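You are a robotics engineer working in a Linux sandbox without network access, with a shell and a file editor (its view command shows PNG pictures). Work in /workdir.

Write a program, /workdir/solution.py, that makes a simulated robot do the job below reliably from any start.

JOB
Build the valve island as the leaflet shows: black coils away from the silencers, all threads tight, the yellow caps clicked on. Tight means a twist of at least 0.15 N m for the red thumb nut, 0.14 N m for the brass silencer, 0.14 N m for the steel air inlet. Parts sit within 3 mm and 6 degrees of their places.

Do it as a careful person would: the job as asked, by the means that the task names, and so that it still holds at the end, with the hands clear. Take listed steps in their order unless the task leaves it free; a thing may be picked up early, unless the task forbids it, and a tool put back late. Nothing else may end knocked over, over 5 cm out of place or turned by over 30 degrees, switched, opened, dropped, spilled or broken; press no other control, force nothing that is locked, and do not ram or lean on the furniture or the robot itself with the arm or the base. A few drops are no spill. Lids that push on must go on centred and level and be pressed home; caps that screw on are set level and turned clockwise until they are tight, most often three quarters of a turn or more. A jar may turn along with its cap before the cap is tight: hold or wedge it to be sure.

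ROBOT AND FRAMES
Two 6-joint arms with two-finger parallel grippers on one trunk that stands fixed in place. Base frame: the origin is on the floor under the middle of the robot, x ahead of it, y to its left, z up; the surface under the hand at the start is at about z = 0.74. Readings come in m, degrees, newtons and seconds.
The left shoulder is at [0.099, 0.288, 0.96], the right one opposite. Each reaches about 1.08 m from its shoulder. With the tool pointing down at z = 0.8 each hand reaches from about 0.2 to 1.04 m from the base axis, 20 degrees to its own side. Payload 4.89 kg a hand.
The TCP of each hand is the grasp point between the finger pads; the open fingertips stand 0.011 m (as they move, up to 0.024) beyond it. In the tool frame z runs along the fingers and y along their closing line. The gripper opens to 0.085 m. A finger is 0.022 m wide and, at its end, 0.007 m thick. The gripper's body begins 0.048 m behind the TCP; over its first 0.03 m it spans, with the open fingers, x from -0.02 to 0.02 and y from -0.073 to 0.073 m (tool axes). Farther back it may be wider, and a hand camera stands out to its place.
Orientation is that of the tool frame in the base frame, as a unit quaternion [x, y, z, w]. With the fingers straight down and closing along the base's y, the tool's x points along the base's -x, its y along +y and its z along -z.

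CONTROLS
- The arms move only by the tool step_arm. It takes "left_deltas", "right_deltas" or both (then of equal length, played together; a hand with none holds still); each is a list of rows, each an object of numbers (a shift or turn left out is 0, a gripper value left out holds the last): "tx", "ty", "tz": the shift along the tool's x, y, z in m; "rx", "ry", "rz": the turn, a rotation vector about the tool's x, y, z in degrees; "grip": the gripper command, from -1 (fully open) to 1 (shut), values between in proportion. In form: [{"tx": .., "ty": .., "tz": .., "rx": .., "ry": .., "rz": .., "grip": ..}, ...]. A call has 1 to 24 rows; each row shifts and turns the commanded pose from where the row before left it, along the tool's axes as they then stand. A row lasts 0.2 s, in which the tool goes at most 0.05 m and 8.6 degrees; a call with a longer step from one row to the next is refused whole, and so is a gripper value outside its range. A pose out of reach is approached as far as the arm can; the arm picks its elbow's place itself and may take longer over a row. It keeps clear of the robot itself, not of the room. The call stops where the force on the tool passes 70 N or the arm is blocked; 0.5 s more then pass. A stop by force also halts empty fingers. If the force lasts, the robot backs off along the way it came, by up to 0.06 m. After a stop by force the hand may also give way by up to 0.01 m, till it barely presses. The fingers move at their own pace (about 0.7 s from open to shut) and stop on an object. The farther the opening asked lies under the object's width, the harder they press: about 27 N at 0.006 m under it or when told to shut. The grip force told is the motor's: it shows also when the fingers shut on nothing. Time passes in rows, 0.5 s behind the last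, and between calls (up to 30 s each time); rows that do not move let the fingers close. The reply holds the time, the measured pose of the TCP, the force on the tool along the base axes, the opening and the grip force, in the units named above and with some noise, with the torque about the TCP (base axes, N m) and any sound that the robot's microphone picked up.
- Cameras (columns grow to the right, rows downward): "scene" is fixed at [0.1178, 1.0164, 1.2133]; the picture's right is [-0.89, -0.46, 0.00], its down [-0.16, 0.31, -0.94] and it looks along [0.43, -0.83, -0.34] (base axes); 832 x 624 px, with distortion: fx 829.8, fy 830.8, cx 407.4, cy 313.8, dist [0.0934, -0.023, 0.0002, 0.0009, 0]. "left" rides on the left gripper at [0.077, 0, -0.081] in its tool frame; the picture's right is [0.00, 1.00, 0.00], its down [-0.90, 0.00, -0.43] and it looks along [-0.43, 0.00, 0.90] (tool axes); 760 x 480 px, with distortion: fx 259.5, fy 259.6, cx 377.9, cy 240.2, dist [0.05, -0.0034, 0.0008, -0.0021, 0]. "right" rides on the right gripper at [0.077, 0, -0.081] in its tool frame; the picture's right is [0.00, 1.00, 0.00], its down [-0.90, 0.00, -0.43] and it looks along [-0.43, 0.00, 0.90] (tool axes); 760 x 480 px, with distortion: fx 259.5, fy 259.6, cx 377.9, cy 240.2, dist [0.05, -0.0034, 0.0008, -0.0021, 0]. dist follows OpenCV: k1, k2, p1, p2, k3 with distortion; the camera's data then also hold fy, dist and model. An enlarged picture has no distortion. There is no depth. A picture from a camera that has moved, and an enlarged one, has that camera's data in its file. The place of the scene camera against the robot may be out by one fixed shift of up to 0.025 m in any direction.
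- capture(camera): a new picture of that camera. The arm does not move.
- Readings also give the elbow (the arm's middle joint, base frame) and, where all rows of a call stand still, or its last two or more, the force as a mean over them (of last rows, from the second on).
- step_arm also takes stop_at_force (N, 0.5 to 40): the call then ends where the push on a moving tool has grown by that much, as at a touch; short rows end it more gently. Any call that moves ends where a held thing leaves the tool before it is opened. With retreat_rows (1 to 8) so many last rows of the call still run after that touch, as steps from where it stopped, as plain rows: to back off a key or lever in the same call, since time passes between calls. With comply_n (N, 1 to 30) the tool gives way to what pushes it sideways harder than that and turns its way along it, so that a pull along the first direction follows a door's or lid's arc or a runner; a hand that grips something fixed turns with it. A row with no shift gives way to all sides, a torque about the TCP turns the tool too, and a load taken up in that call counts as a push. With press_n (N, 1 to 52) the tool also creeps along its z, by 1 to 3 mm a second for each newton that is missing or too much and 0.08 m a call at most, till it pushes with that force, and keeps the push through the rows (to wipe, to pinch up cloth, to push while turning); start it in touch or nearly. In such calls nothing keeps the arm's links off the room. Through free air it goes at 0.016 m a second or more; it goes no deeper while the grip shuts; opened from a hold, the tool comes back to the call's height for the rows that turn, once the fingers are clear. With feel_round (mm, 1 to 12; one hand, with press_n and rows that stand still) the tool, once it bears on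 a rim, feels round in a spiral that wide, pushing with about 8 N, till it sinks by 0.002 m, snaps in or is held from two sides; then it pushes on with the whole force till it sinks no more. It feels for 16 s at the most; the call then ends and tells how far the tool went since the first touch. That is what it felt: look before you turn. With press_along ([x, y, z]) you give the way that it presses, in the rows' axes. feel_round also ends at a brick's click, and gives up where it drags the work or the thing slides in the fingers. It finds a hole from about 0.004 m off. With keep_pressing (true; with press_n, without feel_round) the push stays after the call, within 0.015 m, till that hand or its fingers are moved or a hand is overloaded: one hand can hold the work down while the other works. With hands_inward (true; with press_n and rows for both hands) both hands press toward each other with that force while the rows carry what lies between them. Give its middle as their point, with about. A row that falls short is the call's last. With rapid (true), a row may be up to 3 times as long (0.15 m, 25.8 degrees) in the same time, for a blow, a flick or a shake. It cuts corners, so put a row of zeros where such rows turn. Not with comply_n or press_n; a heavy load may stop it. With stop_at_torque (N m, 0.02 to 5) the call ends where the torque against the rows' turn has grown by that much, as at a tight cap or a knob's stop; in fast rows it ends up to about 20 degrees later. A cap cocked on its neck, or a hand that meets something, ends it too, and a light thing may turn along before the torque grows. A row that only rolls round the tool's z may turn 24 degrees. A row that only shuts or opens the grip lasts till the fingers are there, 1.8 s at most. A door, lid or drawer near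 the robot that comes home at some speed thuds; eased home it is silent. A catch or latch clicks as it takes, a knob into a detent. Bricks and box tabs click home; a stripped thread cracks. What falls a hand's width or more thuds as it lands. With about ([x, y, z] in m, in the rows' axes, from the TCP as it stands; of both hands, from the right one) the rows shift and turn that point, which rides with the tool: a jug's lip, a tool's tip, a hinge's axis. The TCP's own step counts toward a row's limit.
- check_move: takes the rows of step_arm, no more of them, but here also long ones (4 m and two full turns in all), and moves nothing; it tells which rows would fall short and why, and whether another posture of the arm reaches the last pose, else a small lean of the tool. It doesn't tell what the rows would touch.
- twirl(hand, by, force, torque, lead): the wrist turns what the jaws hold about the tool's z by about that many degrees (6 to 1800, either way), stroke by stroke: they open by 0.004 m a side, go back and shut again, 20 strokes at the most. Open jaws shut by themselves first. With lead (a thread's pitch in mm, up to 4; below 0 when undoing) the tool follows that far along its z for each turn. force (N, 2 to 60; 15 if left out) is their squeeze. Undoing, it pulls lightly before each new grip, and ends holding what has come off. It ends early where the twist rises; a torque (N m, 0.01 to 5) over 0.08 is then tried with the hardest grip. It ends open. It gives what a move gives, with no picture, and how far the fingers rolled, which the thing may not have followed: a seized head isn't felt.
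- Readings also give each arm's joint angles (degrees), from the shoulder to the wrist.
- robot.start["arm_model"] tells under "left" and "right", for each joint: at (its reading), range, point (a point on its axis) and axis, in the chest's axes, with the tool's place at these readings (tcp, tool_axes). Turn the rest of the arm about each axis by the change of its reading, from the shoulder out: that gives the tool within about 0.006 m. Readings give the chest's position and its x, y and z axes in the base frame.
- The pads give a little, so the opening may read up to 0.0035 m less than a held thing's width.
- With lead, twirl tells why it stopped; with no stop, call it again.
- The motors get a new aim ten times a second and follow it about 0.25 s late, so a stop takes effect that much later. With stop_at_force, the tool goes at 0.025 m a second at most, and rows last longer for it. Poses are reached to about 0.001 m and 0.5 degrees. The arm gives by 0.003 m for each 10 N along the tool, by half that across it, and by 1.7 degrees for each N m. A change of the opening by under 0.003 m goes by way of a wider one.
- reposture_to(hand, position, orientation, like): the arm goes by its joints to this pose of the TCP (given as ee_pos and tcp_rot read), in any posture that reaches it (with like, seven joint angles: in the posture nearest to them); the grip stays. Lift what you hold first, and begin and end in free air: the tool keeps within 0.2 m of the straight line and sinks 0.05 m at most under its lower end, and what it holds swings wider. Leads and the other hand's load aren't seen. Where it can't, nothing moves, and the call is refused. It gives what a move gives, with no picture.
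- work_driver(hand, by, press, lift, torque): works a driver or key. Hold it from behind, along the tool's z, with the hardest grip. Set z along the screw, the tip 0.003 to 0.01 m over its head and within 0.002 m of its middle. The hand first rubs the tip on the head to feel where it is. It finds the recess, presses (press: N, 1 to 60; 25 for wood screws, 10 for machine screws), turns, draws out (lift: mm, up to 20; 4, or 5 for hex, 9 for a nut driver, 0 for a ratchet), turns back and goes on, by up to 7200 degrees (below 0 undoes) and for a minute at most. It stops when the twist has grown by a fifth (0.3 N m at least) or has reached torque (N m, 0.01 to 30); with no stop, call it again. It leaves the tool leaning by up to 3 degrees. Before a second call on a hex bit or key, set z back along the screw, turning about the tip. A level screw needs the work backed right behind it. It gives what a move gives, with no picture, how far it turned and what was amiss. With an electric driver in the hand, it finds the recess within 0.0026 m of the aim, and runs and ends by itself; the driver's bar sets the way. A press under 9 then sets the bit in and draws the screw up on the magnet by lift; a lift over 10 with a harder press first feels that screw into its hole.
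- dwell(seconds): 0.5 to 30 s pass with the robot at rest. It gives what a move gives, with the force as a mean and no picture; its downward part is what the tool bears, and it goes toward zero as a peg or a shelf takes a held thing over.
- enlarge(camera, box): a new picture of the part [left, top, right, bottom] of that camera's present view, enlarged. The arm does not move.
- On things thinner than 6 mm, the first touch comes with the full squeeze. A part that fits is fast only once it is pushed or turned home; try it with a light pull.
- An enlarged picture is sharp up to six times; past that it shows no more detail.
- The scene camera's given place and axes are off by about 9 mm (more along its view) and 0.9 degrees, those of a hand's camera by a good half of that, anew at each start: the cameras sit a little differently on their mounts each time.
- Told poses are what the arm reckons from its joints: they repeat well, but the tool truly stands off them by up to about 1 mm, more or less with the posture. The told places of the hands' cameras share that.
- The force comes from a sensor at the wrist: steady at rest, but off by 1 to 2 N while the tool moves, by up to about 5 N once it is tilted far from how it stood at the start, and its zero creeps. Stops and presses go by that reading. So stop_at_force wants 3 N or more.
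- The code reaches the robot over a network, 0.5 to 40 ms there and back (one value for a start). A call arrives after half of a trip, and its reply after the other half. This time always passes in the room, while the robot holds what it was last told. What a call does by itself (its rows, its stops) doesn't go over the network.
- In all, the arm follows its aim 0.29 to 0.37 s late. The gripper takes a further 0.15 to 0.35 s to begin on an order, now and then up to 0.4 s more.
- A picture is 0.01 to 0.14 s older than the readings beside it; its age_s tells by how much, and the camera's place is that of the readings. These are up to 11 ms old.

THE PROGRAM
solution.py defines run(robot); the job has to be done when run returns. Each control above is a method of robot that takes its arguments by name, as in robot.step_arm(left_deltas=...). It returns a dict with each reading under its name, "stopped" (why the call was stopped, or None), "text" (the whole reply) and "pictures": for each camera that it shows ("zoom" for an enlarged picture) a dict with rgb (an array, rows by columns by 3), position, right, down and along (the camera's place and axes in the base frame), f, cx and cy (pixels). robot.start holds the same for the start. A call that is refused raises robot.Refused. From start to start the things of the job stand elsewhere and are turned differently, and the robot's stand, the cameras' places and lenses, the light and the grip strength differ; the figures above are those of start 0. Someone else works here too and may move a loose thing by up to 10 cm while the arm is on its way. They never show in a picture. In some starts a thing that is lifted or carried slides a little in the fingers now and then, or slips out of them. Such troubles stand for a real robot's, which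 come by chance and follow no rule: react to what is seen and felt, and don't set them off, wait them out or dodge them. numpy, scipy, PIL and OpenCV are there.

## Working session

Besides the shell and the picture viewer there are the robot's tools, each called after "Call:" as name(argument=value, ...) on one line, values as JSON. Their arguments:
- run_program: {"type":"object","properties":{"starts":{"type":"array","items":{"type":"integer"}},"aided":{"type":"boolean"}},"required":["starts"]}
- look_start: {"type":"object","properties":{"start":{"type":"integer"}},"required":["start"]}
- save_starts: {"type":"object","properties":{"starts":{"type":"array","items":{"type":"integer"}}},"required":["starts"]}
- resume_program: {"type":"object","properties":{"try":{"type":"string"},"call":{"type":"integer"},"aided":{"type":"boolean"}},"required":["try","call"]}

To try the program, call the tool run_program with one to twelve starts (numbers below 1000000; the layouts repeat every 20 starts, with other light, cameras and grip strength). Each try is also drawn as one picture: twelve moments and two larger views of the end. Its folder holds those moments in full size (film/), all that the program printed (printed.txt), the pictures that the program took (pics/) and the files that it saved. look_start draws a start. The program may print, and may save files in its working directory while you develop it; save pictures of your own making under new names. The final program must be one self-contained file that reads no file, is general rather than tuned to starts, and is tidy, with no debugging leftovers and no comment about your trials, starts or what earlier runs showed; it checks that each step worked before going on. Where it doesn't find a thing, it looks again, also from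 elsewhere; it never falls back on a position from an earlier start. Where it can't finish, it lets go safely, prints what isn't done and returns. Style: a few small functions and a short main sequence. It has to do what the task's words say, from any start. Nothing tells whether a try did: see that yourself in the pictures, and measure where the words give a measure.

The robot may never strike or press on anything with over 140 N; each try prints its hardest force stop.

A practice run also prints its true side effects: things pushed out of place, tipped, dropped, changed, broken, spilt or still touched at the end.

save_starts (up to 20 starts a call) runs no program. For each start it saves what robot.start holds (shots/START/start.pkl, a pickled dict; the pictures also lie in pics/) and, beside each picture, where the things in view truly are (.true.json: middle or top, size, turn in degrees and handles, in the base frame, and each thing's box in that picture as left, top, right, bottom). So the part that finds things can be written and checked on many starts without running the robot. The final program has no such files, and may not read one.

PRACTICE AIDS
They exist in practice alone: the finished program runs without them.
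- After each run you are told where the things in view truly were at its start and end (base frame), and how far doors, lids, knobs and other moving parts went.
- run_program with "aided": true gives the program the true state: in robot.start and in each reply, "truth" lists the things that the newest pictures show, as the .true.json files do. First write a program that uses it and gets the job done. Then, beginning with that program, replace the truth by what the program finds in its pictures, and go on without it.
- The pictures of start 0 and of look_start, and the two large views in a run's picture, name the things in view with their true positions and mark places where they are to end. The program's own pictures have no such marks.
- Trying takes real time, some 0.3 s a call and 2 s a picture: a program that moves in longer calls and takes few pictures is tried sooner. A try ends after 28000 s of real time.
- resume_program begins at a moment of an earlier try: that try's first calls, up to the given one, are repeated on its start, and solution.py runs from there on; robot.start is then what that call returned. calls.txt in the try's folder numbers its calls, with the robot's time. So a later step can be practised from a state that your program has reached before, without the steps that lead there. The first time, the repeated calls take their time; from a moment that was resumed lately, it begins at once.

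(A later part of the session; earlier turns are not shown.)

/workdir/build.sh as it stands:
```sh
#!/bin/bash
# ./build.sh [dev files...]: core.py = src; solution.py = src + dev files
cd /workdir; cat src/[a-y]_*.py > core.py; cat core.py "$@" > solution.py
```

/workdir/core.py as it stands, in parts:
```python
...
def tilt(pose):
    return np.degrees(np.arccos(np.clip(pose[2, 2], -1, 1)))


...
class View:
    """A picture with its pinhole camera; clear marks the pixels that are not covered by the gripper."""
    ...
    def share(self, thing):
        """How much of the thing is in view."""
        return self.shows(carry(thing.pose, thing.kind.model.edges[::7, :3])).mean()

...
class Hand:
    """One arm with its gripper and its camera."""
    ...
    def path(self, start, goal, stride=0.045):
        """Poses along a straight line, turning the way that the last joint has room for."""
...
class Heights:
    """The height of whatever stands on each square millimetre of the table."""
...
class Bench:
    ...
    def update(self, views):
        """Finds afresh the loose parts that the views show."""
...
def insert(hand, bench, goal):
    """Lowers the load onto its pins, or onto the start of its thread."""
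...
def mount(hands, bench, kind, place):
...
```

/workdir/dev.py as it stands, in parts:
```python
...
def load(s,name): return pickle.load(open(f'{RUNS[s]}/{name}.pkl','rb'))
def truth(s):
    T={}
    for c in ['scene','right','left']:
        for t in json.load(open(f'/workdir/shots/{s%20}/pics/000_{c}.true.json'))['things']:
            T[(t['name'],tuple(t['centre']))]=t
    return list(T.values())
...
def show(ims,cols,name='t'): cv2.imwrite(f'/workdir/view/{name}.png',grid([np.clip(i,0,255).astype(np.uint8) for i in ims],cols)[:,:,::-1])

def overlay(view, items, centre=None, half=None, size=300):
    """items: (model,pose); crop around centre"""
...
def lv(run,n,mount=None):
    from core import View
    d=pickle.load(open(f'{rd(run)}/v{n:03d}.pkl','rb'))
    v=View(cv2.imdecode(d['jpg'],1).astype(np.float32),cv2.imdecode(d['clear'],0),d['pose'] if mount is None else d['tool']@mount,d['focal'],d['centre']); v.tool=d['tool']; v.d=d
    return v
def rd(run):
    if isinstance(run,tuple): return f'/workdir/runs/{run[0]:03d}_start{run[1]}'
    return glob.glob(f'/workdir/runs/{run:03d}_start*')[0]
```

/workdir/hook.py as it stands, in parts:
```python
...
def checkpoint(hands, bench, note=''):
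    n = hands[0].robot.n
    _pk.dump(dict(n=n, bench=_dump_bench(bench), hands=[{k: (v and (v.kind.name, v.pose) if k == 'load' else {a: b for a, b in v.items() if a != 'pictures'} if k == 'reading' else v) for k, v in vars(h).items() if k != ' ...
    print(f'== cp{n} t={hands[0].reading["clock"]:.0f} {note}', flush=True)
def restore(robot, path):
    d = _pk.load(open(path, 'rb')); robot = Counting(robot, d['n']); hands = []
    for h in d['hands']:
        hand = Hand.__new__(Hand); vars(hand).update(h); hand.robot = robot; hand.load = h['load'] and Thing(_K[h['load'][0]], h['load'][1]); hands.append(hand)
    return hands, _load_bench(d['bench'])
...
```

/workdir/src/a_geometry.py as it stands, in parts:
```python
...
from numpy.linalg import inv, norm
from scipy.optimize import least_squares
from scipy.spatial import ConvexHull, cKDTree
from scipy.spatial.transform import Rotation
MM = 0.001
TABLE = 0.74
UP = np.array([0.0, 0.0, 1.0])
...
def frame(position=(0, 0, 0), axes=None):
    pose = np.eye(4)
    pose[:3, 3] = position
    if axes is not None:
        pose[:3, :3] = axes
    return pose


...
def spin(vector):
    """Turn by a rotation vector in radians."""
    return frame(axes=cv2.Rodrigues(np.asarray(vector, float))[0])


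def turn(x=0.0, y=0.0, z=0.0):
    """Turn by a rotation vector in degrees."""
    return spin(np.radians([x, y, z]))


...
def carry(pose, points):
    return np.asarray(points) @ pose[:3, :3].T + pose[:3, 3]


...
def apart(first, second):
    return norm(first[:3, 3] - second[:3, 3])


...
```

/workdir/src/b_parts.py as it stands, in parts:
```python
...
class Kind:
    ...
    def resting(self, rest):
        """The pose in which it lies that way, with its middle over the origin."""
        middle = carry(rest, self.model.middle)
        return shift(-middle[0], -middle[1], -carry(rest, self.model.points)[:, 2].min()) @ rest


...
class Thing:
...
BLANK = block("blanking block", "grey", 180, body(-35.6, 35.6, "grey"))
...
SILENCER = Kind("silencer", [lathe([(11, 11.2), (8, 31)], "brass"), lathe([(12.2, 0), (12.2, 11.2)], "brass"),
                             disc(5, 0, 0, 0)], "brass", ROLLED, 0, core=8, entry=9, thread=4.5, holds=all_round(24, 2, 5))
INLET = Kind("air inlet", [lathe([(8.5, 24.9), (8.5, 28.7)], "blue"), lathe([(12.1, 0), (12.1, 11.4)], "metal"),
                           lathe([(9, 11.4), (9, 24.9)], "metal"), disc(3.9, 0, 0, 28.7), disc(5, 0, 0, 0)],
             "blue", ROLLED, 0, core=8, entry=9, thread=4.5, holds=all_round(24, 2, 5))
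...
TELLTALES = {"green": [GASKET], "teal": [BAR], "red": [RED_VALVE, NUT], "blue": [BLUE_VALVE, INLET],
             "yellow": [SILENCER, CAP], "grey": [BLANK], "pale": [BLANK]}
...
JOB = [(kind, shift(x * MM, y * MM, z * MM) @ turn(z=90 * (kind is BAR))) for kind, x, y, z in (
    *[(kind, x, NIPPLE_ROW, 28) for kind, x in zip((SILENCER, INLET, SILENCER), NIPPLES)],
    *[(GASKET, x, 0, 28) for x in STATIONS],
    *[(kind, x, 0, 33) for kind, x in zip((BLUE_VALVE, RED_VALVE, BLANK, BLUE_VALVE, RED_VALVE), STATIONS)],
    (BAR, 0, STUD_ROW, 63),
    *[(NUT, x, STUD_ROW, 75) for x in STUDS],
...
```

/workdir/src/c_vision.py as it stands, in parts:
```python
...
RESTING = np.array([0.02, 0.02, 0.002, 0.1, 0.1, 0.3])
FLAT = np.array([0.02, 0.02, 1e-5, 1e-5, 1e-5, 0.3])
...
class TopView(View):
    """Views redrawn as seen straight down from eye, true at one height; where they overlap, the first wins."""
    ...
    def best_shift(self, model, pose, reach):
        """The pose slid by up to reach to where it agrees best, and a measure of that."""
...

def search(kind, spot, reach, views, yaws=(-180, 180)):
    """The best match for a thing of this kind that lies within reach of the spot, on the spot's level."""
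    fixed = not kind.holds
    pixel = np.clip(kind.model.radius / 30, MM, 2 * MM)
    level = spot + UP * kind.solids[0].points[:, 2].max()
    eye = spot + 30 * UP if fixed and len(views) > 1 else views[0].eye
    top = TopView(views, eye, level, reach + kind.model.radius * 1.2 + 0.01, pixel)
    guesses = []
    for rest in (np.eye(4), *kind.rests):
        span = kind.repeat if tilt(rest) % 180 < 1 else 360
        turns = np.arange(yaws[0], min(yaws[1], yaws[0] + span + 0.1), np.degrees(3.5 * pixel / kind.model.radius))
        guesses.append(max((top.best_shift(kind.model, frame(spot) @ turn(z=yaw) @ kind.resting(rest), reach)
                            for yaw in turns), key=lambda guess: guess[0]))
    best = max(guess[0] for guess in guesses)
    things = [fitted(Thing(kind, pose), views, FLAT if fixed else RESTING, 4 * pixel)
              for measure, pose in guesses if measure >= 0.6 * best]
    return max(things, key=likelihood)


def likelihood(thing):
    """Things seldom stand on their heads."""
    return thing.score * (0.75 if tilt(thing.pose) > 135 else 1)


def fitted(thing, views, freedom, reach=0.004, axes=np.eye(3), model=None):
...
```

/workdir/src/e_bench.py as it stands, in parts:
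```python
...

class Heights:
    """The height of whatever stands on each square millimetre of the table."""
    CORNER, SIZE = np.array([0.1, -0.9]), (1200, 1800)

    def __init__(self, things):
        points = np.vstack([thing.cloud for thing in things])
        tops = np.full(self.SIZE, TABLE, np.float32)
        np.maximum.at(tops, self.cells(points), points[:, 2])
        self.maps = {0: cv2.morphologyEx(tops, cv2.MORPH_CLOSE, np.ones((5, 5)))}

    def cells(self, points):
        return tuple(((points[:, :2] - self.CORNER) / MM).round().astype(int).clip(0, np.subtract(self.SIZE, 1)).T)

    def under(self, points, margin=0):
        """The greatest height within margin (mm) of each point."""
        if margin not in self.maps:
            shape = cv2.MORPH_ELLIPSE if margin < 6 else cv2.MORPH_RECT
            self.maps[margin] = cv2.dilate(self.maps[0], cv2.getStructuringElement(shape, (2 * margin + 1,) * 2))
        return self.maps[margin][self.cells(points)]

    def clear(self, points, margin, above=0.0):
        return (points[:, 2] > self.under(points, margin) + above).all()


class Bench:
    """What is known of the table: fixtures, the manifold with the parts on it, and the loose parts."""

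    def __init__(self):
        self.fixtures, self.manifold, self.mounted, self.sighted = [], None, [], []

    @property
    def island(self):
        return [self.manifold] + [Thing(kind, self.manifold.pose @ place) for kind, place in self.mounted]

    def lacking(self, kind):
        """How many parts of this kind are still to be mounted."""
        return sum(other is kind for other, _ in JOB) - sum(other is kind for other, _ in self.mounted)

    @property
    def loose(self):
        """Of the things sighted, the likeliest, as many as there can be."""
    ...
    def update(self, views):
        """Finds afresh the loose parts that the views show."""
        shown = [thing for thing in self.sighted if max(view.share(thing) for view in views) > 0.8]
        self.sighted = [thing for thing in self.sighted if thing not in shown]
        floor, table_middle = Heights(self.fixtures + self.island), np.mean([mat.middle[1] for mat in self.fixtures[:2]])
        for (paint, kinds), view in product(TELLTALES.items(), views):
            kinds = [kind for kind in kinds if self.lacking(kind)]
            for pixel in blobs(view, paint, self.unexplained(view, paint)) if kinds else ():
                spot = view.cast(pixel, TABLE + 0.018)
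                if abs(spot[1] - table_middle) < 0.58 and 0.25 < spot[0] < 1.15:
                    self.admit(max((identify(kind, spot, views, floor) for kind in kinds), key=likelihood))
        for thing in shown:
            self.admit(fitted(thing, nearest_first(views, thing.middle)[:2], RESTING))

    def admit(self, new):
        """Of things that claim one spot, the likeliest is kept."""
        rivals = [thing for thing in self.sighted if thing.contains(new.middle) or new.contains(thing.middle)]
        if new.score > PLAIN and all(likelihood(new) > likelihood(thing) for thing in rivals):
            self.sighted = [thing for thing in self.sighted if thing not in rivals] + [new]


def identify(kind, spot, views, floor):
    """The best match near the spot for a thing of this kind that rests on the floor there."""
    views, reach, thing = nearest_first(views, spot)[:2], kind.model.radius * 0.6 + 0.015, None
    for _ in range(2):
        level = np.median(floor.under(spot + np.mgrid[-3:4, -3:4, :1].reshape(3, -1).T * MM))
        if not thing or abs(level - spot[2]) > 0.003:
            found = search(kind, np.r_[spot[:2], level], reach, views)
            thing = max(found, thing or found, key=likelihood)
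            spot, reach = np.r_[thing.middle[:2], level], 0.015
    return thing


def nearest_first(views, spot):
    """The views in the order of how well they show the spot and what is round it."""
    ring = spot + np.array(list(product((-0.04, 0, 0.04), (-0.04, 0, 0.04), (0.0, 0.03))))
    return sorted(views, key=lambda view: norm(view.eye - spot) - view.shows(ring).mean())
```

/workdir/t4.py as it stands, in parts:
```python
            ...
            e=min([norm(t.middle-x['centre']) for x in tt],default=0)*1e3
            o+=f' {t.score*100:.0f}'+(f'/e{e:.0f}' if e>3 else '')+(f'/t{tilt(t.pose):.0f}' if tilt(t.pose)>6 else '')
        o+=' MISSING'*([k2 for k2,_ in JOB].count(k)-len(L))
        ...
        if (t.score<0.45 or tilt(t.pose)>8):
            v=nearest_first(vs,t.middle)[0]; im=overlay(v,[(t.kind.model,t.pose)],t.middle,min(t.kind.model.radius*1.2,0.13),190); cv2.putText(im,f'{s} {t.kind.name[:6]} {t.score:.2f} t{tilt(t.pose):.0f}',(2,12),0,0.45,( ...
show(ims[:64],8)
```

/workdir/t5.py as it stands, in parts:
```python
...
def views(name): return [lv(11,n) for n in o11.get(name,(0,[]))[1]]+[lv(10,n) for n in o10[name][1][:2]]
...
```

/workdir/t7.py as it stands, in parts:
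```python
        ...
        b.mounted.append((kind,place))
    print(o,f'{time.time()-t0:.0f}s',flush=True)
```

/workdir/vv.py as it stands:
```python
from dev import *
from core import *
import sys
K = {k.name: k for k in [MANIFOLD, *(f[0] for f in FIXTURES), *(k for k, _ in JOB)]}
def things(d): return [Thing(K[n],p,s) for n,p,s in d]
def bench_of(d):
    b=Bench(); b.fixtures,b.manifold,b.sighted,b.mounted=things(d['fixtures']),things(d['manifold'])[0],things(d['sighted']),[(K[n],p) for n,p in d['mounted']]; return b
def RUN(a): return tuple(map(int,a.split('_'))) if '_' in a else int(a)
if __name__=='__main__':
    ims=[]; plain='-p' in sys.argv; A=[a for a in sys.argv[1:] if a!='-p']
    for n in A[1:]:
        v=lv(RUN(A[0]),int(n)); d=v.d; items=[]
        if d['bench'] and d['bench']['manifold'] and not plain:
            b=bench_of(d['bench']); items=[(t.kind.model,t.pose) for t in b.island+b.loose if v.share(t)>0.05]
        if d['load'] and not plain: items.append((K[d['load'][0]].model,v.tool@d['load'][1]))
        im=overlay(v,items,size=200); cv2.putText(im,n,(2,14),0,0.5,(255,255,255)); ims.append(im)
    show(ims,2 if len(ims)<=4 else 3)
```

Call:
resume_program(try="012_start5", call=90)

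```text
start 5: the program crashed; ended at 376 s after 51 calls; force stops 0; side effects: none; picture: runs/015_start5/film.png
truly, at the start (base frame, m): valve manifold middle [0.62, 0.04, 0.785], turned 81.0 degrees; green gasket middle [0.665, 0.42, 0.759], turned -90.0 degrees; blue vacuum valve middle [0.506, 0.382, 0.759], turned -4.0 degrees; green gasket middle [0.665, 0.37, 0.759], turned -90.0 degrees; red blow-off valve middle [0.845, 0.316, 0.765], turned 77.0 degrees; green gasket middle [0.665, 0.32, 0.759], turned -90.0 degrees; grey blanking block middle [0.56, 0.401, 0.755], turned -179.0 degrees; green gasket middle [0.665, 0.27, 0.759], turned -90.0 degrees; blue vacuum valve middle [0.811, 0.161, 0.75], turned -60.0 degrees; green gasket middle [0.665, 0.22, 0.759], turned -90.0 degrees; red blow-off valve middle [0.848, 0.478, 0.759], turned -144.0 degrees; teal clamp bar middle [0.595, -0.245, 0.753], turned 3.0 degrees; yellow signal cap middle [0.632, -0.298, 0.76], turned -74.0 degrees; yellow signal cap middle [0.808, 0.106, 0.752], turned 99.0 degrees; yellow signal cap middle [0.613, -0.132, 0.76], turned -61.0 degrees; yellow signal cap middle [0.87, -0.037, 0.752], turned 74.0 degrees
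truly, at the end (base frame, m): valve manifold middle [0.62, 0.039, 0.785], turned 81.0 degrees; green gasket middle [0.665, 0.42, 0.759], turned -90.0 degrees; blue vacuum valve middle [0.506, 0.382, 0.759], turned -4.0 degrees; green gasket middle [0.665, 0.37, 0.759], turned -90.0 degrees; red blow-off valve middle [0.845, 0.316, 0.765], turned 77.0 degrees; green gasket middle [0.665, 0.32, 0.759], turned -90.0 degrees; grey blanking block middle [0.56, 0.401, 0.755], turned -179.0 degrees; green gasket middle [0.665, 0.27, 0.759], turned -90.0 degrees; blue vacuum valve middle [0.811, 0.161, 0.75], turned -60.0 degrees; green gasket middle [0.665, 0.22, 0.759], turned -90.0 degrees; red blow-off valve middle [0.848, 0.478, 0.759], turned -144.0 degrees; teal clamp bar middle [0.595, -0.245, 0.753], turned 3.0 degrees; yellow signal cap middle [0.632, -0.298, 0.76], turned -74.0 degrees; yellow signal cap middle [0.808, 0.106, 0.752], turned 99.0 degrees; yellow signal cap middle [0.613, -0.132, 0.76], turned -61.0 degrees; yellow signal cap middle [0.87, -0.037, 0.752], turned 74.0 degrees
silencer right seen [794.26 -80.89 755.92] [0.33 0.27 0.48] 0.2 0.77 v 2
== cp102 t=92 took 24 38 0.0248
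aim silencer 0.84 0.36 load moved [ 0.06 -0.06 -0.15] [ -0.08  -0.03 -57.3 ] island [-0.15  0.07 -0.  ] -0.018778517270362727
left [0.07 0.09 4.57]
== cp117 t=92 mounted 1 silencer
air inlet right seen [ 855.2  -280.18  762.55] [-0.27  0.36  0.11] 0.2 0.8 v 6
== cp130 t=92 took 24 38 0.0248
aim air inlet 0.79 0.36 load moved [-0.49 -0.02  0.3 ] [  0.62   0.07 -57.29] island [ 0.39 -0.35 -0.  ] 0.028154561536311462
left [0.3  0.37 3.72]
== cp141 t=92 mounted 2 air inlet
Traceback (most recent call last):
  File "solution.py", line 1208, in run
    mount(hands, bench, kind, place)
    ~~~~~^^^^^^^^^^^^^^^^^^^^^^^^^^^
  File "solution.py", line 1131, in mount
    plan = best_plan(hands, [t for t in bench.loose if t.kind is kind], goal, bench)
  File "solution.py", line 1037, in best_plan
    raise Setback("no grip with room for the hand")
<run_path>.Setback: no grip with room for the hand
```

```bash
cd /workdir; cat > cpl.py <<'E'
from vv import *
def cp(run,n):
    d=pickle.load(open(f'{rd(run)}/cp{n}.pkl','rb')); hands=[]
    for h in d['hands']:
        hand=Hand.__new__(Hand); vars(hand).update(h); hand.load=h['load'] and Thing(K[h['load'][0]],h['load'][1]); hands.append(hand)
    return hands,bench_of(d['bench'])
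def listing(ts): print(' | '.join(f'{t.kind.name} {(t.middle * 1e3).round(1)} t{tilt(t.pose):.0f} {t.score:.2f}' for t in ts))
E
python - <<'E'
from cpl import *
hands,b=cp(15,141); listing(b.loose)
ims=[]
for n in range(0,26):
    v=lv(12,n,hands[0 if lv(12,n).d['side']=='left' else 1].mount)
    if n in (6,7,8,9,10,11): ims.append(overlay(v,[(t.kind.model,t.pose) for t in b.loose+b.fixtures[:2] if v.share(t)>0.05],size=200))
show(ims,2)
E
cut -c1-250 runs/015_start5/log.txt | tail -16
```

```text
thumb nut [ 580.5 -382.3  746.9] t0 0.87 | signal cap [870.5 -36.4 752.5] t0 0.84 | thumb nut [ 650.5 -351.7  754.8] t1 0.81 | clamp bar [ 601.2 -247.9  745.7] t10 0.77 | signal cap [ 632.2 -298.6  761.2] t0 0.73 | gasket [664.5 269.8 758.9] t1 0.72 | gasket [664.6 220.1 758.9] t2 0.71 | gasket [664.5 319.8 759. ] t0 0.71 | gasket [664.6 369.9 758.5] t0 0.71 | gasket [664.5 419.9 758.5] t1 0.70 | blue valve [810.8 161.4 749.7] t89 0.67 | blue valve [504.8 382.  759.2] t1 0.66 | signal cap [ 613.3 -132.5  760.4] t0 0.64 | signal cap [807.5 106.4 752.6] t0 0.64 | red valve [847.8 477.3 759.3] t1 0.58 | blanking block [560.6 397.4 752.9] t4 0.56 | silencer [ 672.2 -190.2  755.7] t1 0.53 | red valve [847.2 317.5 760.2] t5 0.50
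126 272.5 r step_arm n=1 {} pos [ 855.4 -280.2  862.5] F [0.3, 0.1, -0.2] M [0.02, 0.04, 0.01] open 38.3 None | 
127 273.9 r step_arm n=4 {} pos [ 854.8 -280.5  813.8] F [-0.1, -0.3, 0.2] M [0.04, -0.05, 0.02] open 38.3 None | 
128 277.5 r step_arm n=15 {'stop_at_force': 6} pos [ 855.  -280.3  774.5] F [0.3, 0.0, 0.5] M [0.03, 0.05, 0.03] open 38.3 None | 
129 278.7 r step_arm n=1 {} pos [ 855.  -280.3  774.7] F [0.4, 0.2, 0.3] M [-0.01, 0.04, 0.01] open 24.8 None | 
130 279.6 r step_arm n=1 {} pos [ 855.2 -280.8  814.1] F [-0.2, 0.1, -0.8] M [0.01, -0.04, -0.01] open 24.8 None | 
131 280.4 r step_arm n=1 {} pos [ 855.1 -280.4  824.2] F [0.2, 0.3, -0.7] M [-0.02, 0.03, 0.0] open 24.8 None | 
132 282.8 r step_arm n=9 {} pos [667.1  31.8 824.5] F [0.2, -0.2, -0.6] M [0.06, 0.02, 0.0] open 24.8 None | 
133 284.0 r step_arm n=3 {} pos [667.2  31.7 824.6] F [0.2, -0.2, -0.4] M [0.06, 0.02, 0.0] open 24.8 None | 
134 picture v006
135 284.9 r step_arm n=1 {} pos [667.2  31.6 805.9] F [0.1, -0.2, -0.6] M [0.04, 0.03, 0.01] open 24.8 None | 
136 287.3 r step_arm n=10 {'stop_at_force': 8} pos [667.7  32.  799. ] F [-0.2, -0.3, 0.4] M [0.08, -0.03, 0.03] open 24.8 stopped in row 9 (right hand): the force on the tool changed by as much as was asked; the commanded pose now lies on the row's 
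137 351.0 r twirl n=0 {'hand': 'right', 'by': 1800, 'force': 15, 'torque': 0.22, 'lead': 1.5} pos [668.5  31.5 795.2] F [-0.1, -0.1, 0.2] M [0.02, -0.02, 0.0] open 37.3 None | fingers rolled: 1050.0 strokes: 7
138 372.9 r twirl n=0 {'hand': 'right', 'by': 1800, 'force': 15, 'torque': 0.22, 'lead': 1.5} pos [669.   31.6 795.7] F [-0.1, 0.5, 0.0] M [-0.05, -0.02, 0.02] open 36.7 the twist at the wrist rose to the torque asked for | fingers rolled: 9.0 stroke
139 373.9 r step_arm n=1 {} pos [669.   31.6 795.7] F [0.4, 0.2, 0.2] M [0.0, 0.05, 0.02] open 30.1 None | 
140 375.5 r step_arm n=5 {} pos [668.8  30.5 845.8] F [-0.2, -0.2, -0.5] M [0.06, -0.03, 0.01] open 30.1 None | 
141 picture v007
```

View /workdir/view/t.png

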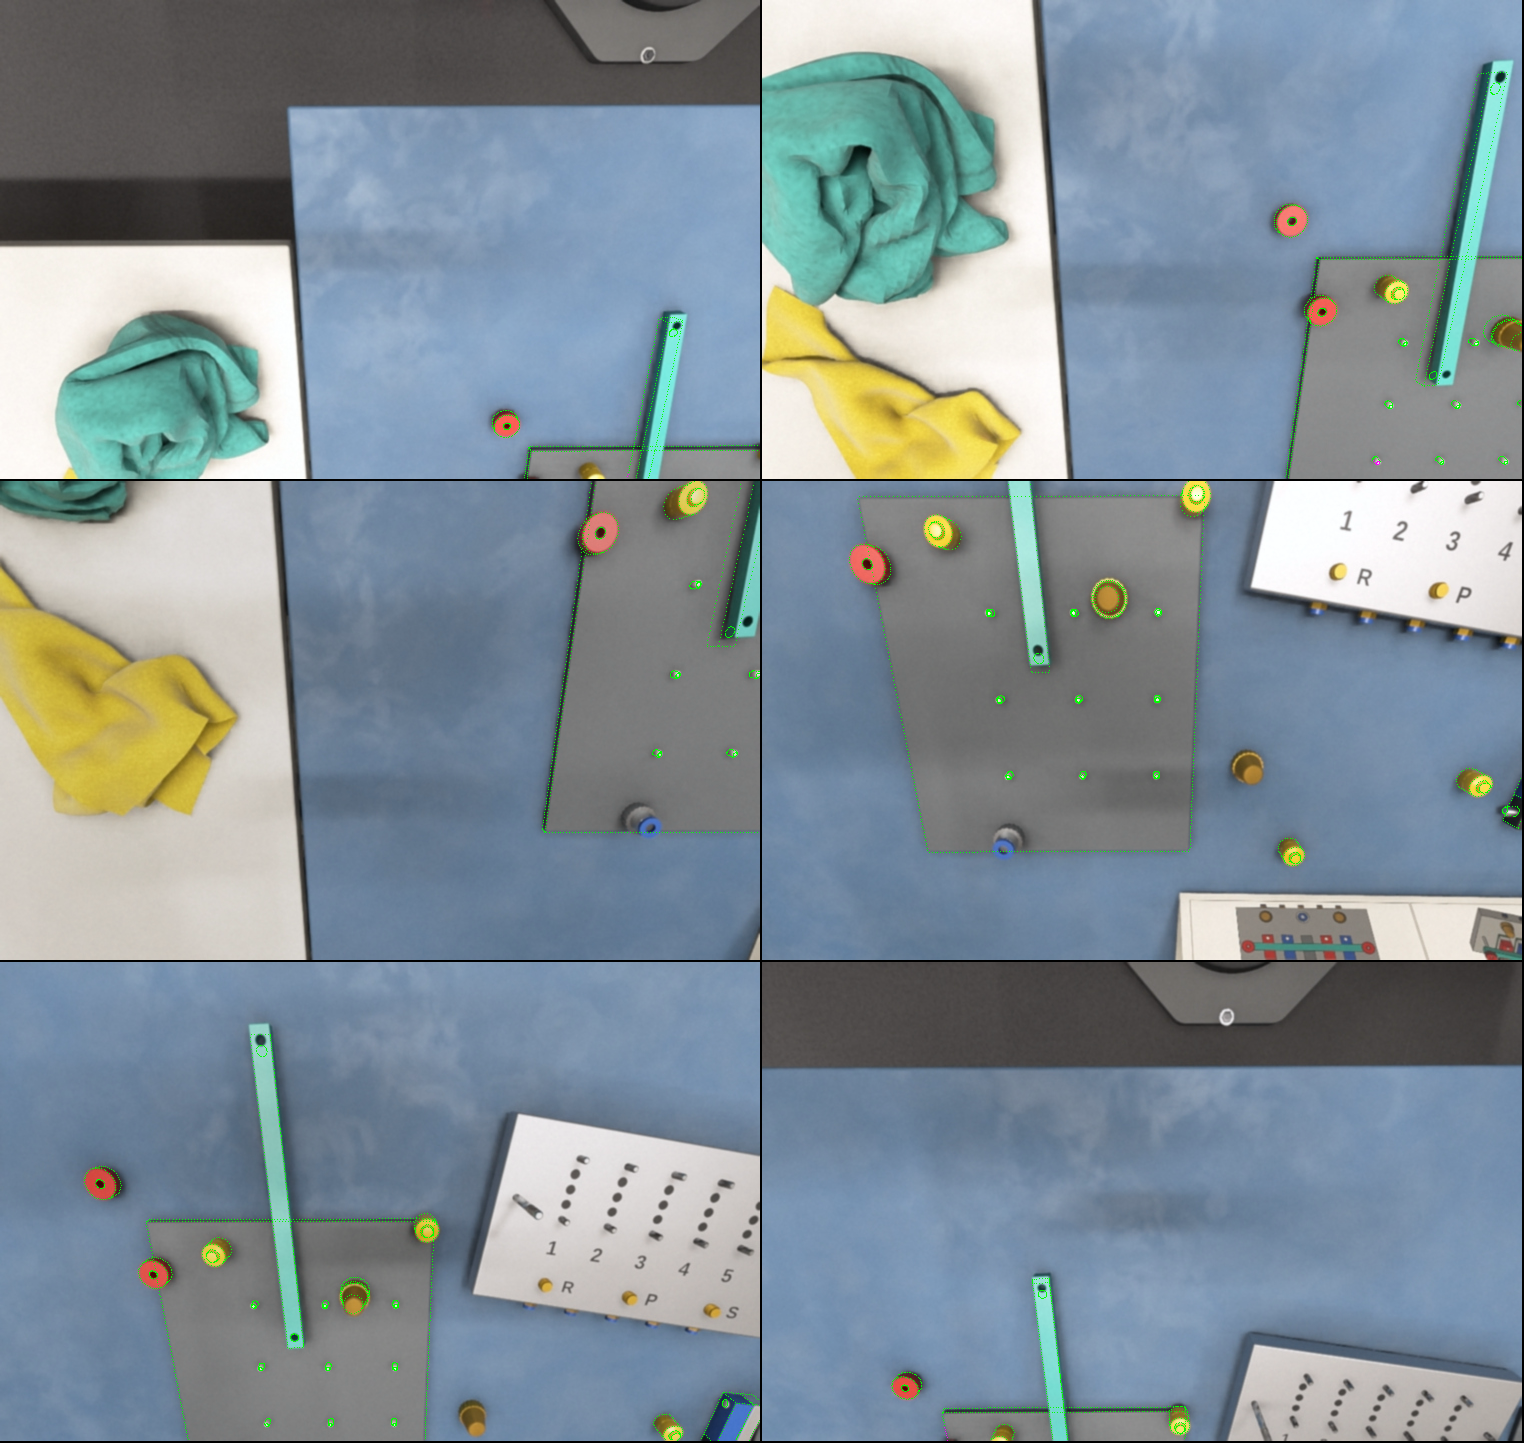

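```bash
cd /workdir; python - <<'E'
from cpl import *
hands,b=cp(15,141)
fl=Heights(b.fixtures+b.island)
m=fl.maps[0]; im=((m[400:800,500:850]-0.74)/0.016*255).clip(0,255)
show([np.dstack([im]*3).repeat(2,0).repeat(2,1)],1)
E
```

```text
(no output)
```

View /workdir/view/t.png

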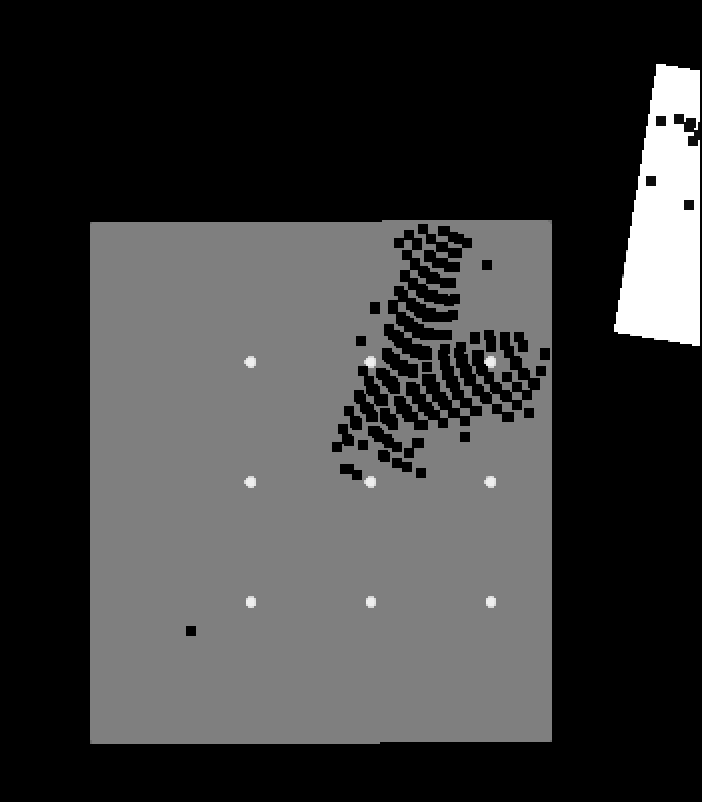

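```bash
cd /workdir; python - <<'E'
p='src/e_bench.py'; s=open(p).read()
a=s.index('class Heights:'); b=s.index('class Bench:')
s=s[:a]+s[b:]
a=s.index('def identify('); b=s.index('def nearest_first(')
s=s[:a]+s[b:]
s=s.replace('''                    self.admit(max((identify(kind, spot, views, floor) for kind in kinds), key=likelihood))
''','''                    spot[2] = floor.under(spot[None])[0]
                    self.admit(max((identify(kind, spot, nearest_first(views, spot)[:3], floor) for kind in kinds), key=likelihood))
''').replace("self.admit(fitted(thing, nearest_first(views, thing.middle)[:2], RESTING))","self.admit(fitted(thing, nearest_first(views, thing.middle)[:3], RESTING))")
open(p,'w').write(s)

p='src/a_geometry.py'; s=open(p).read()
s=s.replace("from scipy.optimize import least_squares","from scipy.optimize import least_squares, linprog").replace("from scipy.spatial import ConvexHull, cKDTree","from scipy.spatial import ConvexHull")
s+='''

class Heights:
    """The height of whatever stands on each square millimetre of the table."""
    CORNER, SIZE = np.array([0.1, -0.9]), (1200, 1800)

    def __init__(self, things):
        self.maps = {0: np.full(self.SIZE, TABLE, np.float32)}
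        for thing in things:
            for solid in thing.kind.solids:
                self.draw(solid, thing.pose)

    def draw(self, solid, pose):
        rows, columns = self.cells(carry(pose, solid.points))
        patch = np.s_[rows.min():rows.max() + 1, columns.min():columns.max() + 1]
        planes = solid.planes @ inv(pose) + (0, 0, 1e-9, -0.3 * MM)
        levels = -((np.dstack(np.mgrid[patch]) * MM + self.CORNER) @ planes[:, :2].T + planes[:, 3]) / planes[:, 2]
        top, bottom = levels[..., planes[:, 2] > 0].min(2), levels[..., planes[:, 2] < 0].max(2)
        self.maps[0][patch] = np.maximum(self.maps[0][patch], np.where(top > bottom, top - 0.3 * MM, 0))

    def cells(self, points):
        return tuple(((points[:, :2] - self.CORNER) / MM).round().astype(int).clip(0, np.subtract(self.SIZE, 1)).T)

    def under(self, points, margin=0):
        """The greatest height within margin (mm) of each point."""
        if margin not in self.maps:
            shape = cv2.MORPH_ELLIPSE if margin < 6 else cv2.MORPH_RECT
            self.maps[margin] = cv2.dilate(self.maps[0], cv2.getStructuringElement(shape, (2 * margin + 1,) * 2))
        return self.maps[margin][self.cells(points)]

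    def clear(self, points, margin, above=0.0):
        return (points[:, 2] > self.under(points, margin) + above).all()

    def settled(self, model, pose):
        """The pose after the model has sunk, or risen, to rest on what is under it."""
        middle, points = carry(pose, model.middle), carry(pose, model.cloud)
        points = points[points[:, 2] < points[:, 2].min() + 0.002]
        levers = np.column_stack([points[:, :2] - middle[:2], np.ones(len(points))])
        x, y, z = linprog((0, 0, 1), -levers, points[:, 2] - self.under(points), bounds=[(-0.3, 0.3)] * 3).x
        return frame(middle + UP * z) @ spin((y, -x, 0)) @ frame(-middle) @ pose
'''
open(p,'w').write(s)

p='src/c_vision.py'; s=open(p).read()
a=s.index('def search('); b=s.index('def likelihood(')
s=s[:a]+'''def guess(kind, rest, spot, reach, top, yaws=(-180, 180)):
    """The pose near the spot in which a thing that lies this way agrees best with the top view, with a measure."""
    span = kind.repeat if tilt(rest) % 180 < 1 else 360
    turns = np.arange(yaws[0], min(yaws[1], yaws[0] + span + 0.1), np.degrees(3.5 * top.pixel / kind.model.radius))
    return max((top.best_shift(kind.model, frame(spot) @ turn(z=yaw) @ kind.resting(rest), reach) for yaw in turns),
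               key=lambda found: found[0])


def search(kind, spot, reach, views, yaws=(-180, 180)):
    """The best match for a big flat thing that stands on the table within reach of the spot."""
    level = spot + UP * kind.solids[0].points[:, 2].max()
    eye = spot + 30 * UP if len(views) > 1 else views[0].eye
    top = TopView(views, eye, level, reach + kind.model.radius * 1.2 + 0.01, 2 * MM)
    return fitted(Thing(kind, guess(kind, np.eye(4), spot, reach, top, yaws)[1]), views, FLAT, 0.008)


def identify(kind, spot, views, floor):
    """The best match near the spot for a part of this kind, in any way that it may rest on the floor there."""
    pixel, reach = np.clip(kind.model.radius / 30, MM, 2 * MM), kind.model.radius * 0.6 + 0.015
    level = spot + UP * kind.solids[0].points[:, 2].max()
    top = TopView(views, views[0].eye, level, reach + kind.model.radius * 1.2 + 0.02, pixel)
    guesses = [guess(kind, rest, spot, reach, top) for rest in (np.eye(4), *kind.rests)]
    poses = [pose for measure, pose in guesses if measure >= 0.6 * max(found[0] for found in guesses)]
    for pose in poses[:]:
        settled = floor.settled(kind.model, pose)
        if apart(settled, pose) > 0.002:
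            poses.append(top.best_shift(kind.model, settled, 0.012)[1])
    return max((fitted(Thing(kind, pose), views, RESTING, 4 * pixel) for pose in poses), key=likelihood)


'''+s[b:]
open(p,'w').write(s)
E
./build.sh; cat > t8.py <<'E'
from cpl import *
import time
NAMES={'gasket':'gasket','red valve':'red blow','blue valve':'blue vac','blanking block':'blanking','clamp bar':'bar','signal cap':'cap'}
def report(s,b,all_=True):
    T=truth(s); o=''
    for k in dict.fromkeys(k for ks in TELLTALES.values() for k in ks):
        o+=' '+k.name.split()[-1][:5]+':'
        L=sorted([t for t in b.sighted if t.kind is k],key=likelihood,reverse=True)
        for t in L[:b.lacking(k)+2]:
            tt=[x for x in T if NAMES.get(k.name,'?') in x['name']]
            e=min([norm(t.middle-x['centre']) for x in tt],default=0)*1e3
            o+=f' {t.score*100:.0f}'+(f'/e{e:.0f}' if e>3 else '')+(f'/t{tilt(t.pose):.0f}' if tilt(t.pose)>6 else '')
        o+=' MISSING'*(b.lacking(k)-len(L))
    return o
def ov(run):
    n=min(int(f.split('cp')[-1][:-4]) for f in glob.glob(f'{rd(run)}/cp*.pkl')); hands,b=cp(run,n)
    return [lv(run,n,hands[n//6].mount) for n in range(12)],hands,b
if __name__=='__main__':
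    ims=[]
    for a in sys.argv[1:]:
        run=RUN(a); s=int(rd(run).split('start')[1]); vs,hands,b=ov(run); b.sighted=[]; t0=time.time(); b.update(vs)
        print(s,report(s,b),f'{time.time()-t0:.0f}s',flush=True)
        for t in b.sighted:
            if (t.score<0.5 or tilt(t.pose)>8 or t.kind is BLANK):
                v=nearest_first(vs,t.middle)[0]; im=overlay(v,[(t.kind.model,t.pose)],t.middle,min(t.kind.model.radius*1.2,0.13),190); cv2.putText(im,f'{s} {t.kind.name[:6]} {t.score:.2f} t{tilt(t.pose):.0f}',(2,12),0,0.45,(255,255,255)); ims.append(im)
    show(ims[:64],8)
E
python t8.py 12
```

```text
5  gaske: 72 72 71 71 71 bar: 72/t11 valve: 70/t9 58 nut: 85 84 valve: 64 62/t89 inlet: 71 silen: 69 60 cap: 70 66 64 63 block: 66 46/e310/t16 45/e364 22s
```

View /workdir/view/t.png

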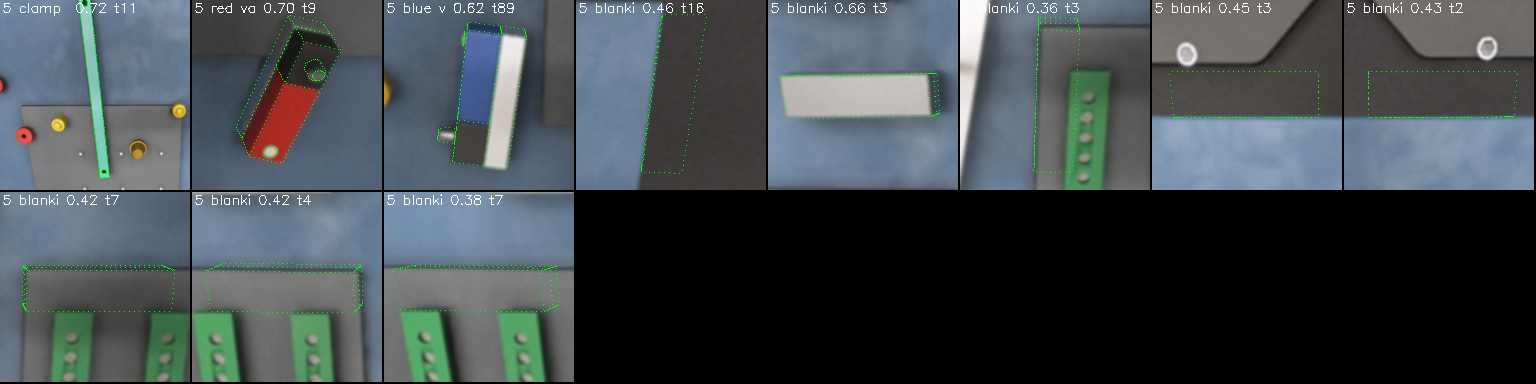

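```bash
cd /workdir; cat > exp2.py <<'E'

def run(robot):
    hands, bench = restore(robot, '/workdir/runs/015_start5/cp141.pkl')
    import sys; sys.path.insert(0, '/workdir')
    def lv(n):
        d = _pk.load(open(f'/workdir/runs/012_start5/v{n:03d}.pkl', 'rb'))
        return View(cv2.imdecode(d['jpg'], 1).astype(np.float32), cv2.imdecode(d['clear'], 0), d['tool'] @ hands[n // 6].mount, d['focal'], d['centre'])
    mounted, bench.mounted, bench.sighted = bench.mounted, [], []
    bench.update([lv(n) for n in range(12)]); bench.mounted = mounted
    bench.sighted = [t for t in bench.sighted if t.kind is not INLET and not (t.kind is SILENCER and t.middle[0] > 0.75)]
    for kind, place in JOB[len(bench.mounted):]:
        mount(hands, bench, kind, place)
        checkpoint(hands, bench, f'mounted {len(bench.mounted)} {kind.name}')
E
python - <<'E'
p='/workdir/hook.py'; s=open(p).read()
s=s.replace("t={hands[0].reading[\"clock\"]:.0f}","t={max(h.reading[\"clock\"] for h in hands):.0f}")
open(p,'w').write(s)
E
./build.sh hook.py exp2.py; head -3 runs/015_start5/calls.txt; tail -2 runs/015_start5/calls.txt
```

```text
1 1.5 s step_arm
2 4.3 s step_arm
3 5.1 s step_arm
140 375.5 s step_arm
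141 375.5 s enlarge
```

Call:
resume_program(try="015_start5", call=141)

```text
start 5: the program crashed; ended at 728 s after 219 calls; force stops 0; side effects: none; picture: runs/016_start5/film.png
truly, at the start (base frame, m): valve manifold middle [0.62, 0.04, 0.785], turned 81.0 degrees; green gasket middle [0.665, 0.42, 0.759], turned -90.0 degrees; blue vacuum valve middle [0.506, 0.382, 0.759], turned -4.0 degrees; green gasket middle [0.665, 0.37, 0.759], turned -90.0 degrees; red blow-off valve middle [0.845, 0.316, 0.765], turned 77.0 degrees; green gasket middle [0.665, 0.32, 0.759], turned -90.0 degrees; grey blanking block middle [0.56, 0.401, 0.755], turned -179.0 degrees; green gasket middle [0.665, 0.27, 0.759], turned -90.0 degrees; blue vacuum valve middle [0.811, 0.161, 0.75], turned -60.0 degrees; green gasket middle [0.665, 0.22, 0.759], turned -90.0 degrees; red blow-off valve middle [0.848, 0.478, 0.759], turned -144.0 degrees; teal clamp bar middle [0.595, -0.245, 0.753], turned 3.0 degrees; yellow signal cap middle [0.632, -0.298, 0.76], turned -74.0 degrees; yellow signal cap middle [0.808, 0.106, 0.752], turned 99.0 degrees; yellow signal cap middle [0.613, -0.132, 0.76], turned -61.0 degrees; yellow signal cap middle [0.87, -0.037, 0.752], turned 74.0 degrees
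truly, at the end (base frame, m): valve manifold middle [0.62, 0.04, 0.785], turned 81.0 degrees; green gasket middle [0.605, 0.115, 0.77], turned -99.0 degrees; blue vacuum valve middle [0.583, -0.028, 0.792], turned 81.0 degrees; green gasket middle [0.594, 0.044, 0.77], turned -99.0 degrees; red blow-off valve middle [0.845, 0.316, 0.765], turned 77.0 degrees; green gasket middle [0.588, 0.008, 0.77], turned -99.0 degrees; grey blanking block middle [0.556, 0.402, 0.755], turned -177.0 degrees; green gasket middle [0.599, 0.079, 0.77], turned -99.0 degrees; blue vacuum valve middle [0.811, 0.161, 0.75], turned -60.0 degrees; green gasket middle [0.582, -0.027, 0.77], turned 81.0 degrees; red blow-off valve middle [0.589, 0.009, 0.792], turned 81.0 degrees; teal clamp bar middle [0.595, -0.245, 0.753], turned 3.0 degrees; yellow signal cap middle [0.632, -0.298, 0.76], turned -74.0 degrees; yellow signal cap middle [0.808, 0.106, 0.752], turned 99.0 degrees; yellow signal cap middle [0.613, -0.132, 0.76], turned -61.0 degrees; yellow signal cap middle [0.87, -0.037, 0.752], turned 74.0 degrees
ook 20 28 0.02
aim gasket 0.87 0.63 load moved [ 0.3   0.04 -0.46] [ -0.42  -0.05 -57.29] island [ 0.21  0.35 -0.  ] 0.006966408647969047
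left [ 0.23 -0.07 -1.1 ]
== cp244 t=562 mounted 6 gasket
gasket left seen [665.15 269.98 758.82] [ 0.22 -0.25 -0.62] 0.4 0.83 v 18
== cp256 t=582 took 20 28 0.02
aim gasket 0.88 0.61 load moved [-0.15  0.04 -0.9 ] [ -0.24   0.03 -57.3 ] island [-0.16 -0.2  -0.  ] -0.012596681833286993
left [ 0.32 -0.33 -0.76]
== cp270 t=600 mounted 7 gasket
gasket left seen [665.21 420.01 758.92] [ 0.05 -0.05  0.16] 0.0 0.83 v 22
== cp283 t=620 took 20 28 0.02
aim gasket 0.9 0.43 load moved [ 0.15  0.08 -0.29] [ -0.42   0.07 -57.29] island [ 0.04  0.43 -0.  ] 0.4607466805415754
left [ 0.5  -0.17 -0.61]
== cp296 t=637 mounted 8 gasket
blue valve left seen [506.04 382.08 759.65] [1.   0.09 0.22] 0.5 0.72 v 26
== cp308 t=655 took 72 85 0.072
aim blue valve 0.85 0.64 load moved [0.42 0.12 1.1 ] [ -1.13   0.25 -57.28] island [-0.08 -0.54 -0.  ] -0.2390220529143079
left [ 0.13  0.22 -1.29]
== cp320 t=669 mounted 9 blue valve
red valve left seen [848.63 477.63 758.7 ] [ 0.84  0.29 -0.56] 1.2 0.68 v 30
== cp332 t=688 took 72 85 0.072
aim red valve 0.74 0.34 load moved [ 0.65 -0.05 -0.9 ] [ -1.02   0.1  -57.29] island [ 0.84  1.77 -0.  ] -0.35941786415548904
left [ 0.16 -0.87 -0.89]
== cp347 t=707 mounted 10 red valve
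blanking block left seen [560.03 400.66 754.88] [-0.15  0.04  0.18] 1.0 0.69 v 34
== cp359 t=727 took 72 85 0.0713
Traceback (most recent call last):
  File "solution.py", line 1231, in run
    mount(hands, bench, kind, place)
    ~~~~~^^^^^^^^^^^^^^^^^^^^^^^^^^^
  File "solution.py", line 1159, in mount
    insert(hand, bench, plan.goal)
    ~~~~~~^^^^^^^^^^^^^^^^^^^^^^^^
  File "solution.py", line 1117, in insert
    hand.travel(backed(goal @ inv(hand.load.pose), kind.entry * MM + 0.02), bench.heights())
    ~~~~~~~~~~~^^^^^^^^^^^^^^^^^^^^^^^^^^^^^^^^^^^^^^^^^^^^^^^^^^^^^^^^^^^^^^^^^^^^^^^^^^^^^
  File "solution.py", line 766, in travel
    self.go(stop)
    ~~~~~~~^^^^^^
  File "solution.py", line 746, in go
    raise Setback(f"the {self.side} arm fell short: {stopped}")
<run_path>.Setback: the left arm fell short: stopped in row 2 (left hand): the held thing left the tool; the commanded pose is now the measured one
```

```bash
cd /workdir; cat runs/016_start5/printed.txt | head -32; tail -8 runs/016_start5/log.txt | cut -c1-330; python vv.py 16 6 22 26 27 30 31
```

```text
silencer right seen [ 671.28 -189.41  763.84] [ 0.2   0.53 -0.03] 0.2 0.88 v 2
== cp154 t=347 took 24 38 0.0248
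aim silencer 0.79 0.33 load moved [-0.88 -0.03 -0.95] [ -0.26   0.07 -57.3 ] island [-0.04  0.06 -0.  ] -0.00808190589897606
left [-0.06  0.22  4.68]
== cp169 t=448 mounted 3 silencer
gasket right seen [665.38 220.07 759.69] [0.88 0.16 1.09] 0.5 0.85 v 6
== cp182 t=469 took 20 34 0.02
aim gasket 0.88 0.51 load moved [ 0.49 -0.07  1.02] [  1.95   0.18 -57.26] island [-0.2  -0.13 -0.  ] 0.0842876455870254
left [-0.41  0.46  0.36]
== cp195 t=487 mounted 4 gasket
gasket left seen [665.03 320.23 759.34] [-0.17 -0.04 -0.51] 0.3 0.83 v 10
== cp209 t=514 took 20 34 0.02
aim gasket 0.86 0.64 load moved [0.73 0.06 0.46] [ -0.07  -0.04 -57.3 ] island [-0.34 -0.15 -0.  ] -0.10384300083778442
left [ 0.51 -0.06 -0.42]
== cp219 t=527 mounted 5 gasket
gasket left seen [665.11 369.99 758.9 ] [ 0.13 -0.14 -0.55] 0.6 0.82 v 14
== cp231 t=546 took 20 28 0.02
aim gasket 0.87 0.63 load moved [ 0.3   0.04 -0.46] [ -0.42  -0.05 -57.29] island [ 0.21  0.35 -0.  ] 0.006966408647969047
left [ 0.23 -0.07 -1.1 ]
== cp244 t=562 mounted 6 gasket
gasket left seen [665.15 269.98 758.82] [ 0.22 -0.25 -0.62] 0.4 0.83 v 18
== cp256 t=582 took 20 28 0.02
aim gasket 0.88 0.61 load moved [-0.15  0.04 -0.9 ] [ -0.24   0.03 -57.3 ] island [-0.16 -0.2  -0.  ] -0.012596681833286993
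left [ 0.32 -0.33 -0.76]
== cp270 t=600 mounted 7 gasket
gasket left seen [665.21 420.01 758.92] [ 0.05 -0.05  0.16] 0.0 0.83 v 22
== cp283 t=620 took 20 28 0.02
aim gasket 0.9 0.43 load moved [ 0.15  0.08 -0.29] [ -0.42   0.07 -57.29] island [ 0.04  0.43 -0.  ] 0.4607466805415754
left [ 0.5  -0.17 -0.61]
== cp296 t=637 mounted 8 gasket
blue valve left seen [506.04 382.08 759.65] [1.   0.09 0.22] 0.5 0.72 v 26
== cp308 t=655 took 72 85 0.072
353 715.4 l step_arm n=4 {} pos [559.7 400.1 864. ] F [-0.2, 0.5, 0.1] M [-0.07, -0.02, 0.0] open 85.1 None | 
354 picture v033
355 719.0 l step_arm n=1 {} pos [559.7 400.3 864.1] F [0.1, 0.4, 0.4] M [-0.05, 0.0, 0.0] open 85.1 None | 
356 720.4 l step_arm n=4 {} pos [560.1 400.3 808.1] F [-0.9, 0.1, 0.5] M [-0.01, -0.12, 0.0] open 85.1 None | 
357 724.1 l step_arm n=15 {'stop_at_force': 6} pos [559.8 400.5 767.9] F [-0.5, 0.3, 0.5] M [-0.06, -0.06, 0.01] open 85.1 None | 
358 726.0 l step_arm n=1 {} pos [559.9 400.5 767.7] F [-0.8, 0.0, 0.6] M [-0.01, -0.11, 0.0] open 72.0 None | 
359 726.8 l step_arm n=1 {} pos [559.  400.6 807.5] F [-0.2, 0.5, 0.3] M [-0.07, -0.02, -0.02] open 71.3 None | 
360 727.9 l step_arm n=2 {} pos [560.3 401.8 842.4] F [0.2, 1.0, 0.0] M [-0.11, 0.02, -0.01] open 0.0 stopped in row 2 (left hand): the held thing left the tool; the commanded pose is now the measured one | stopped in row 2 (left hand): the held thing left the tool; the commanded pose is now the measured one
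```

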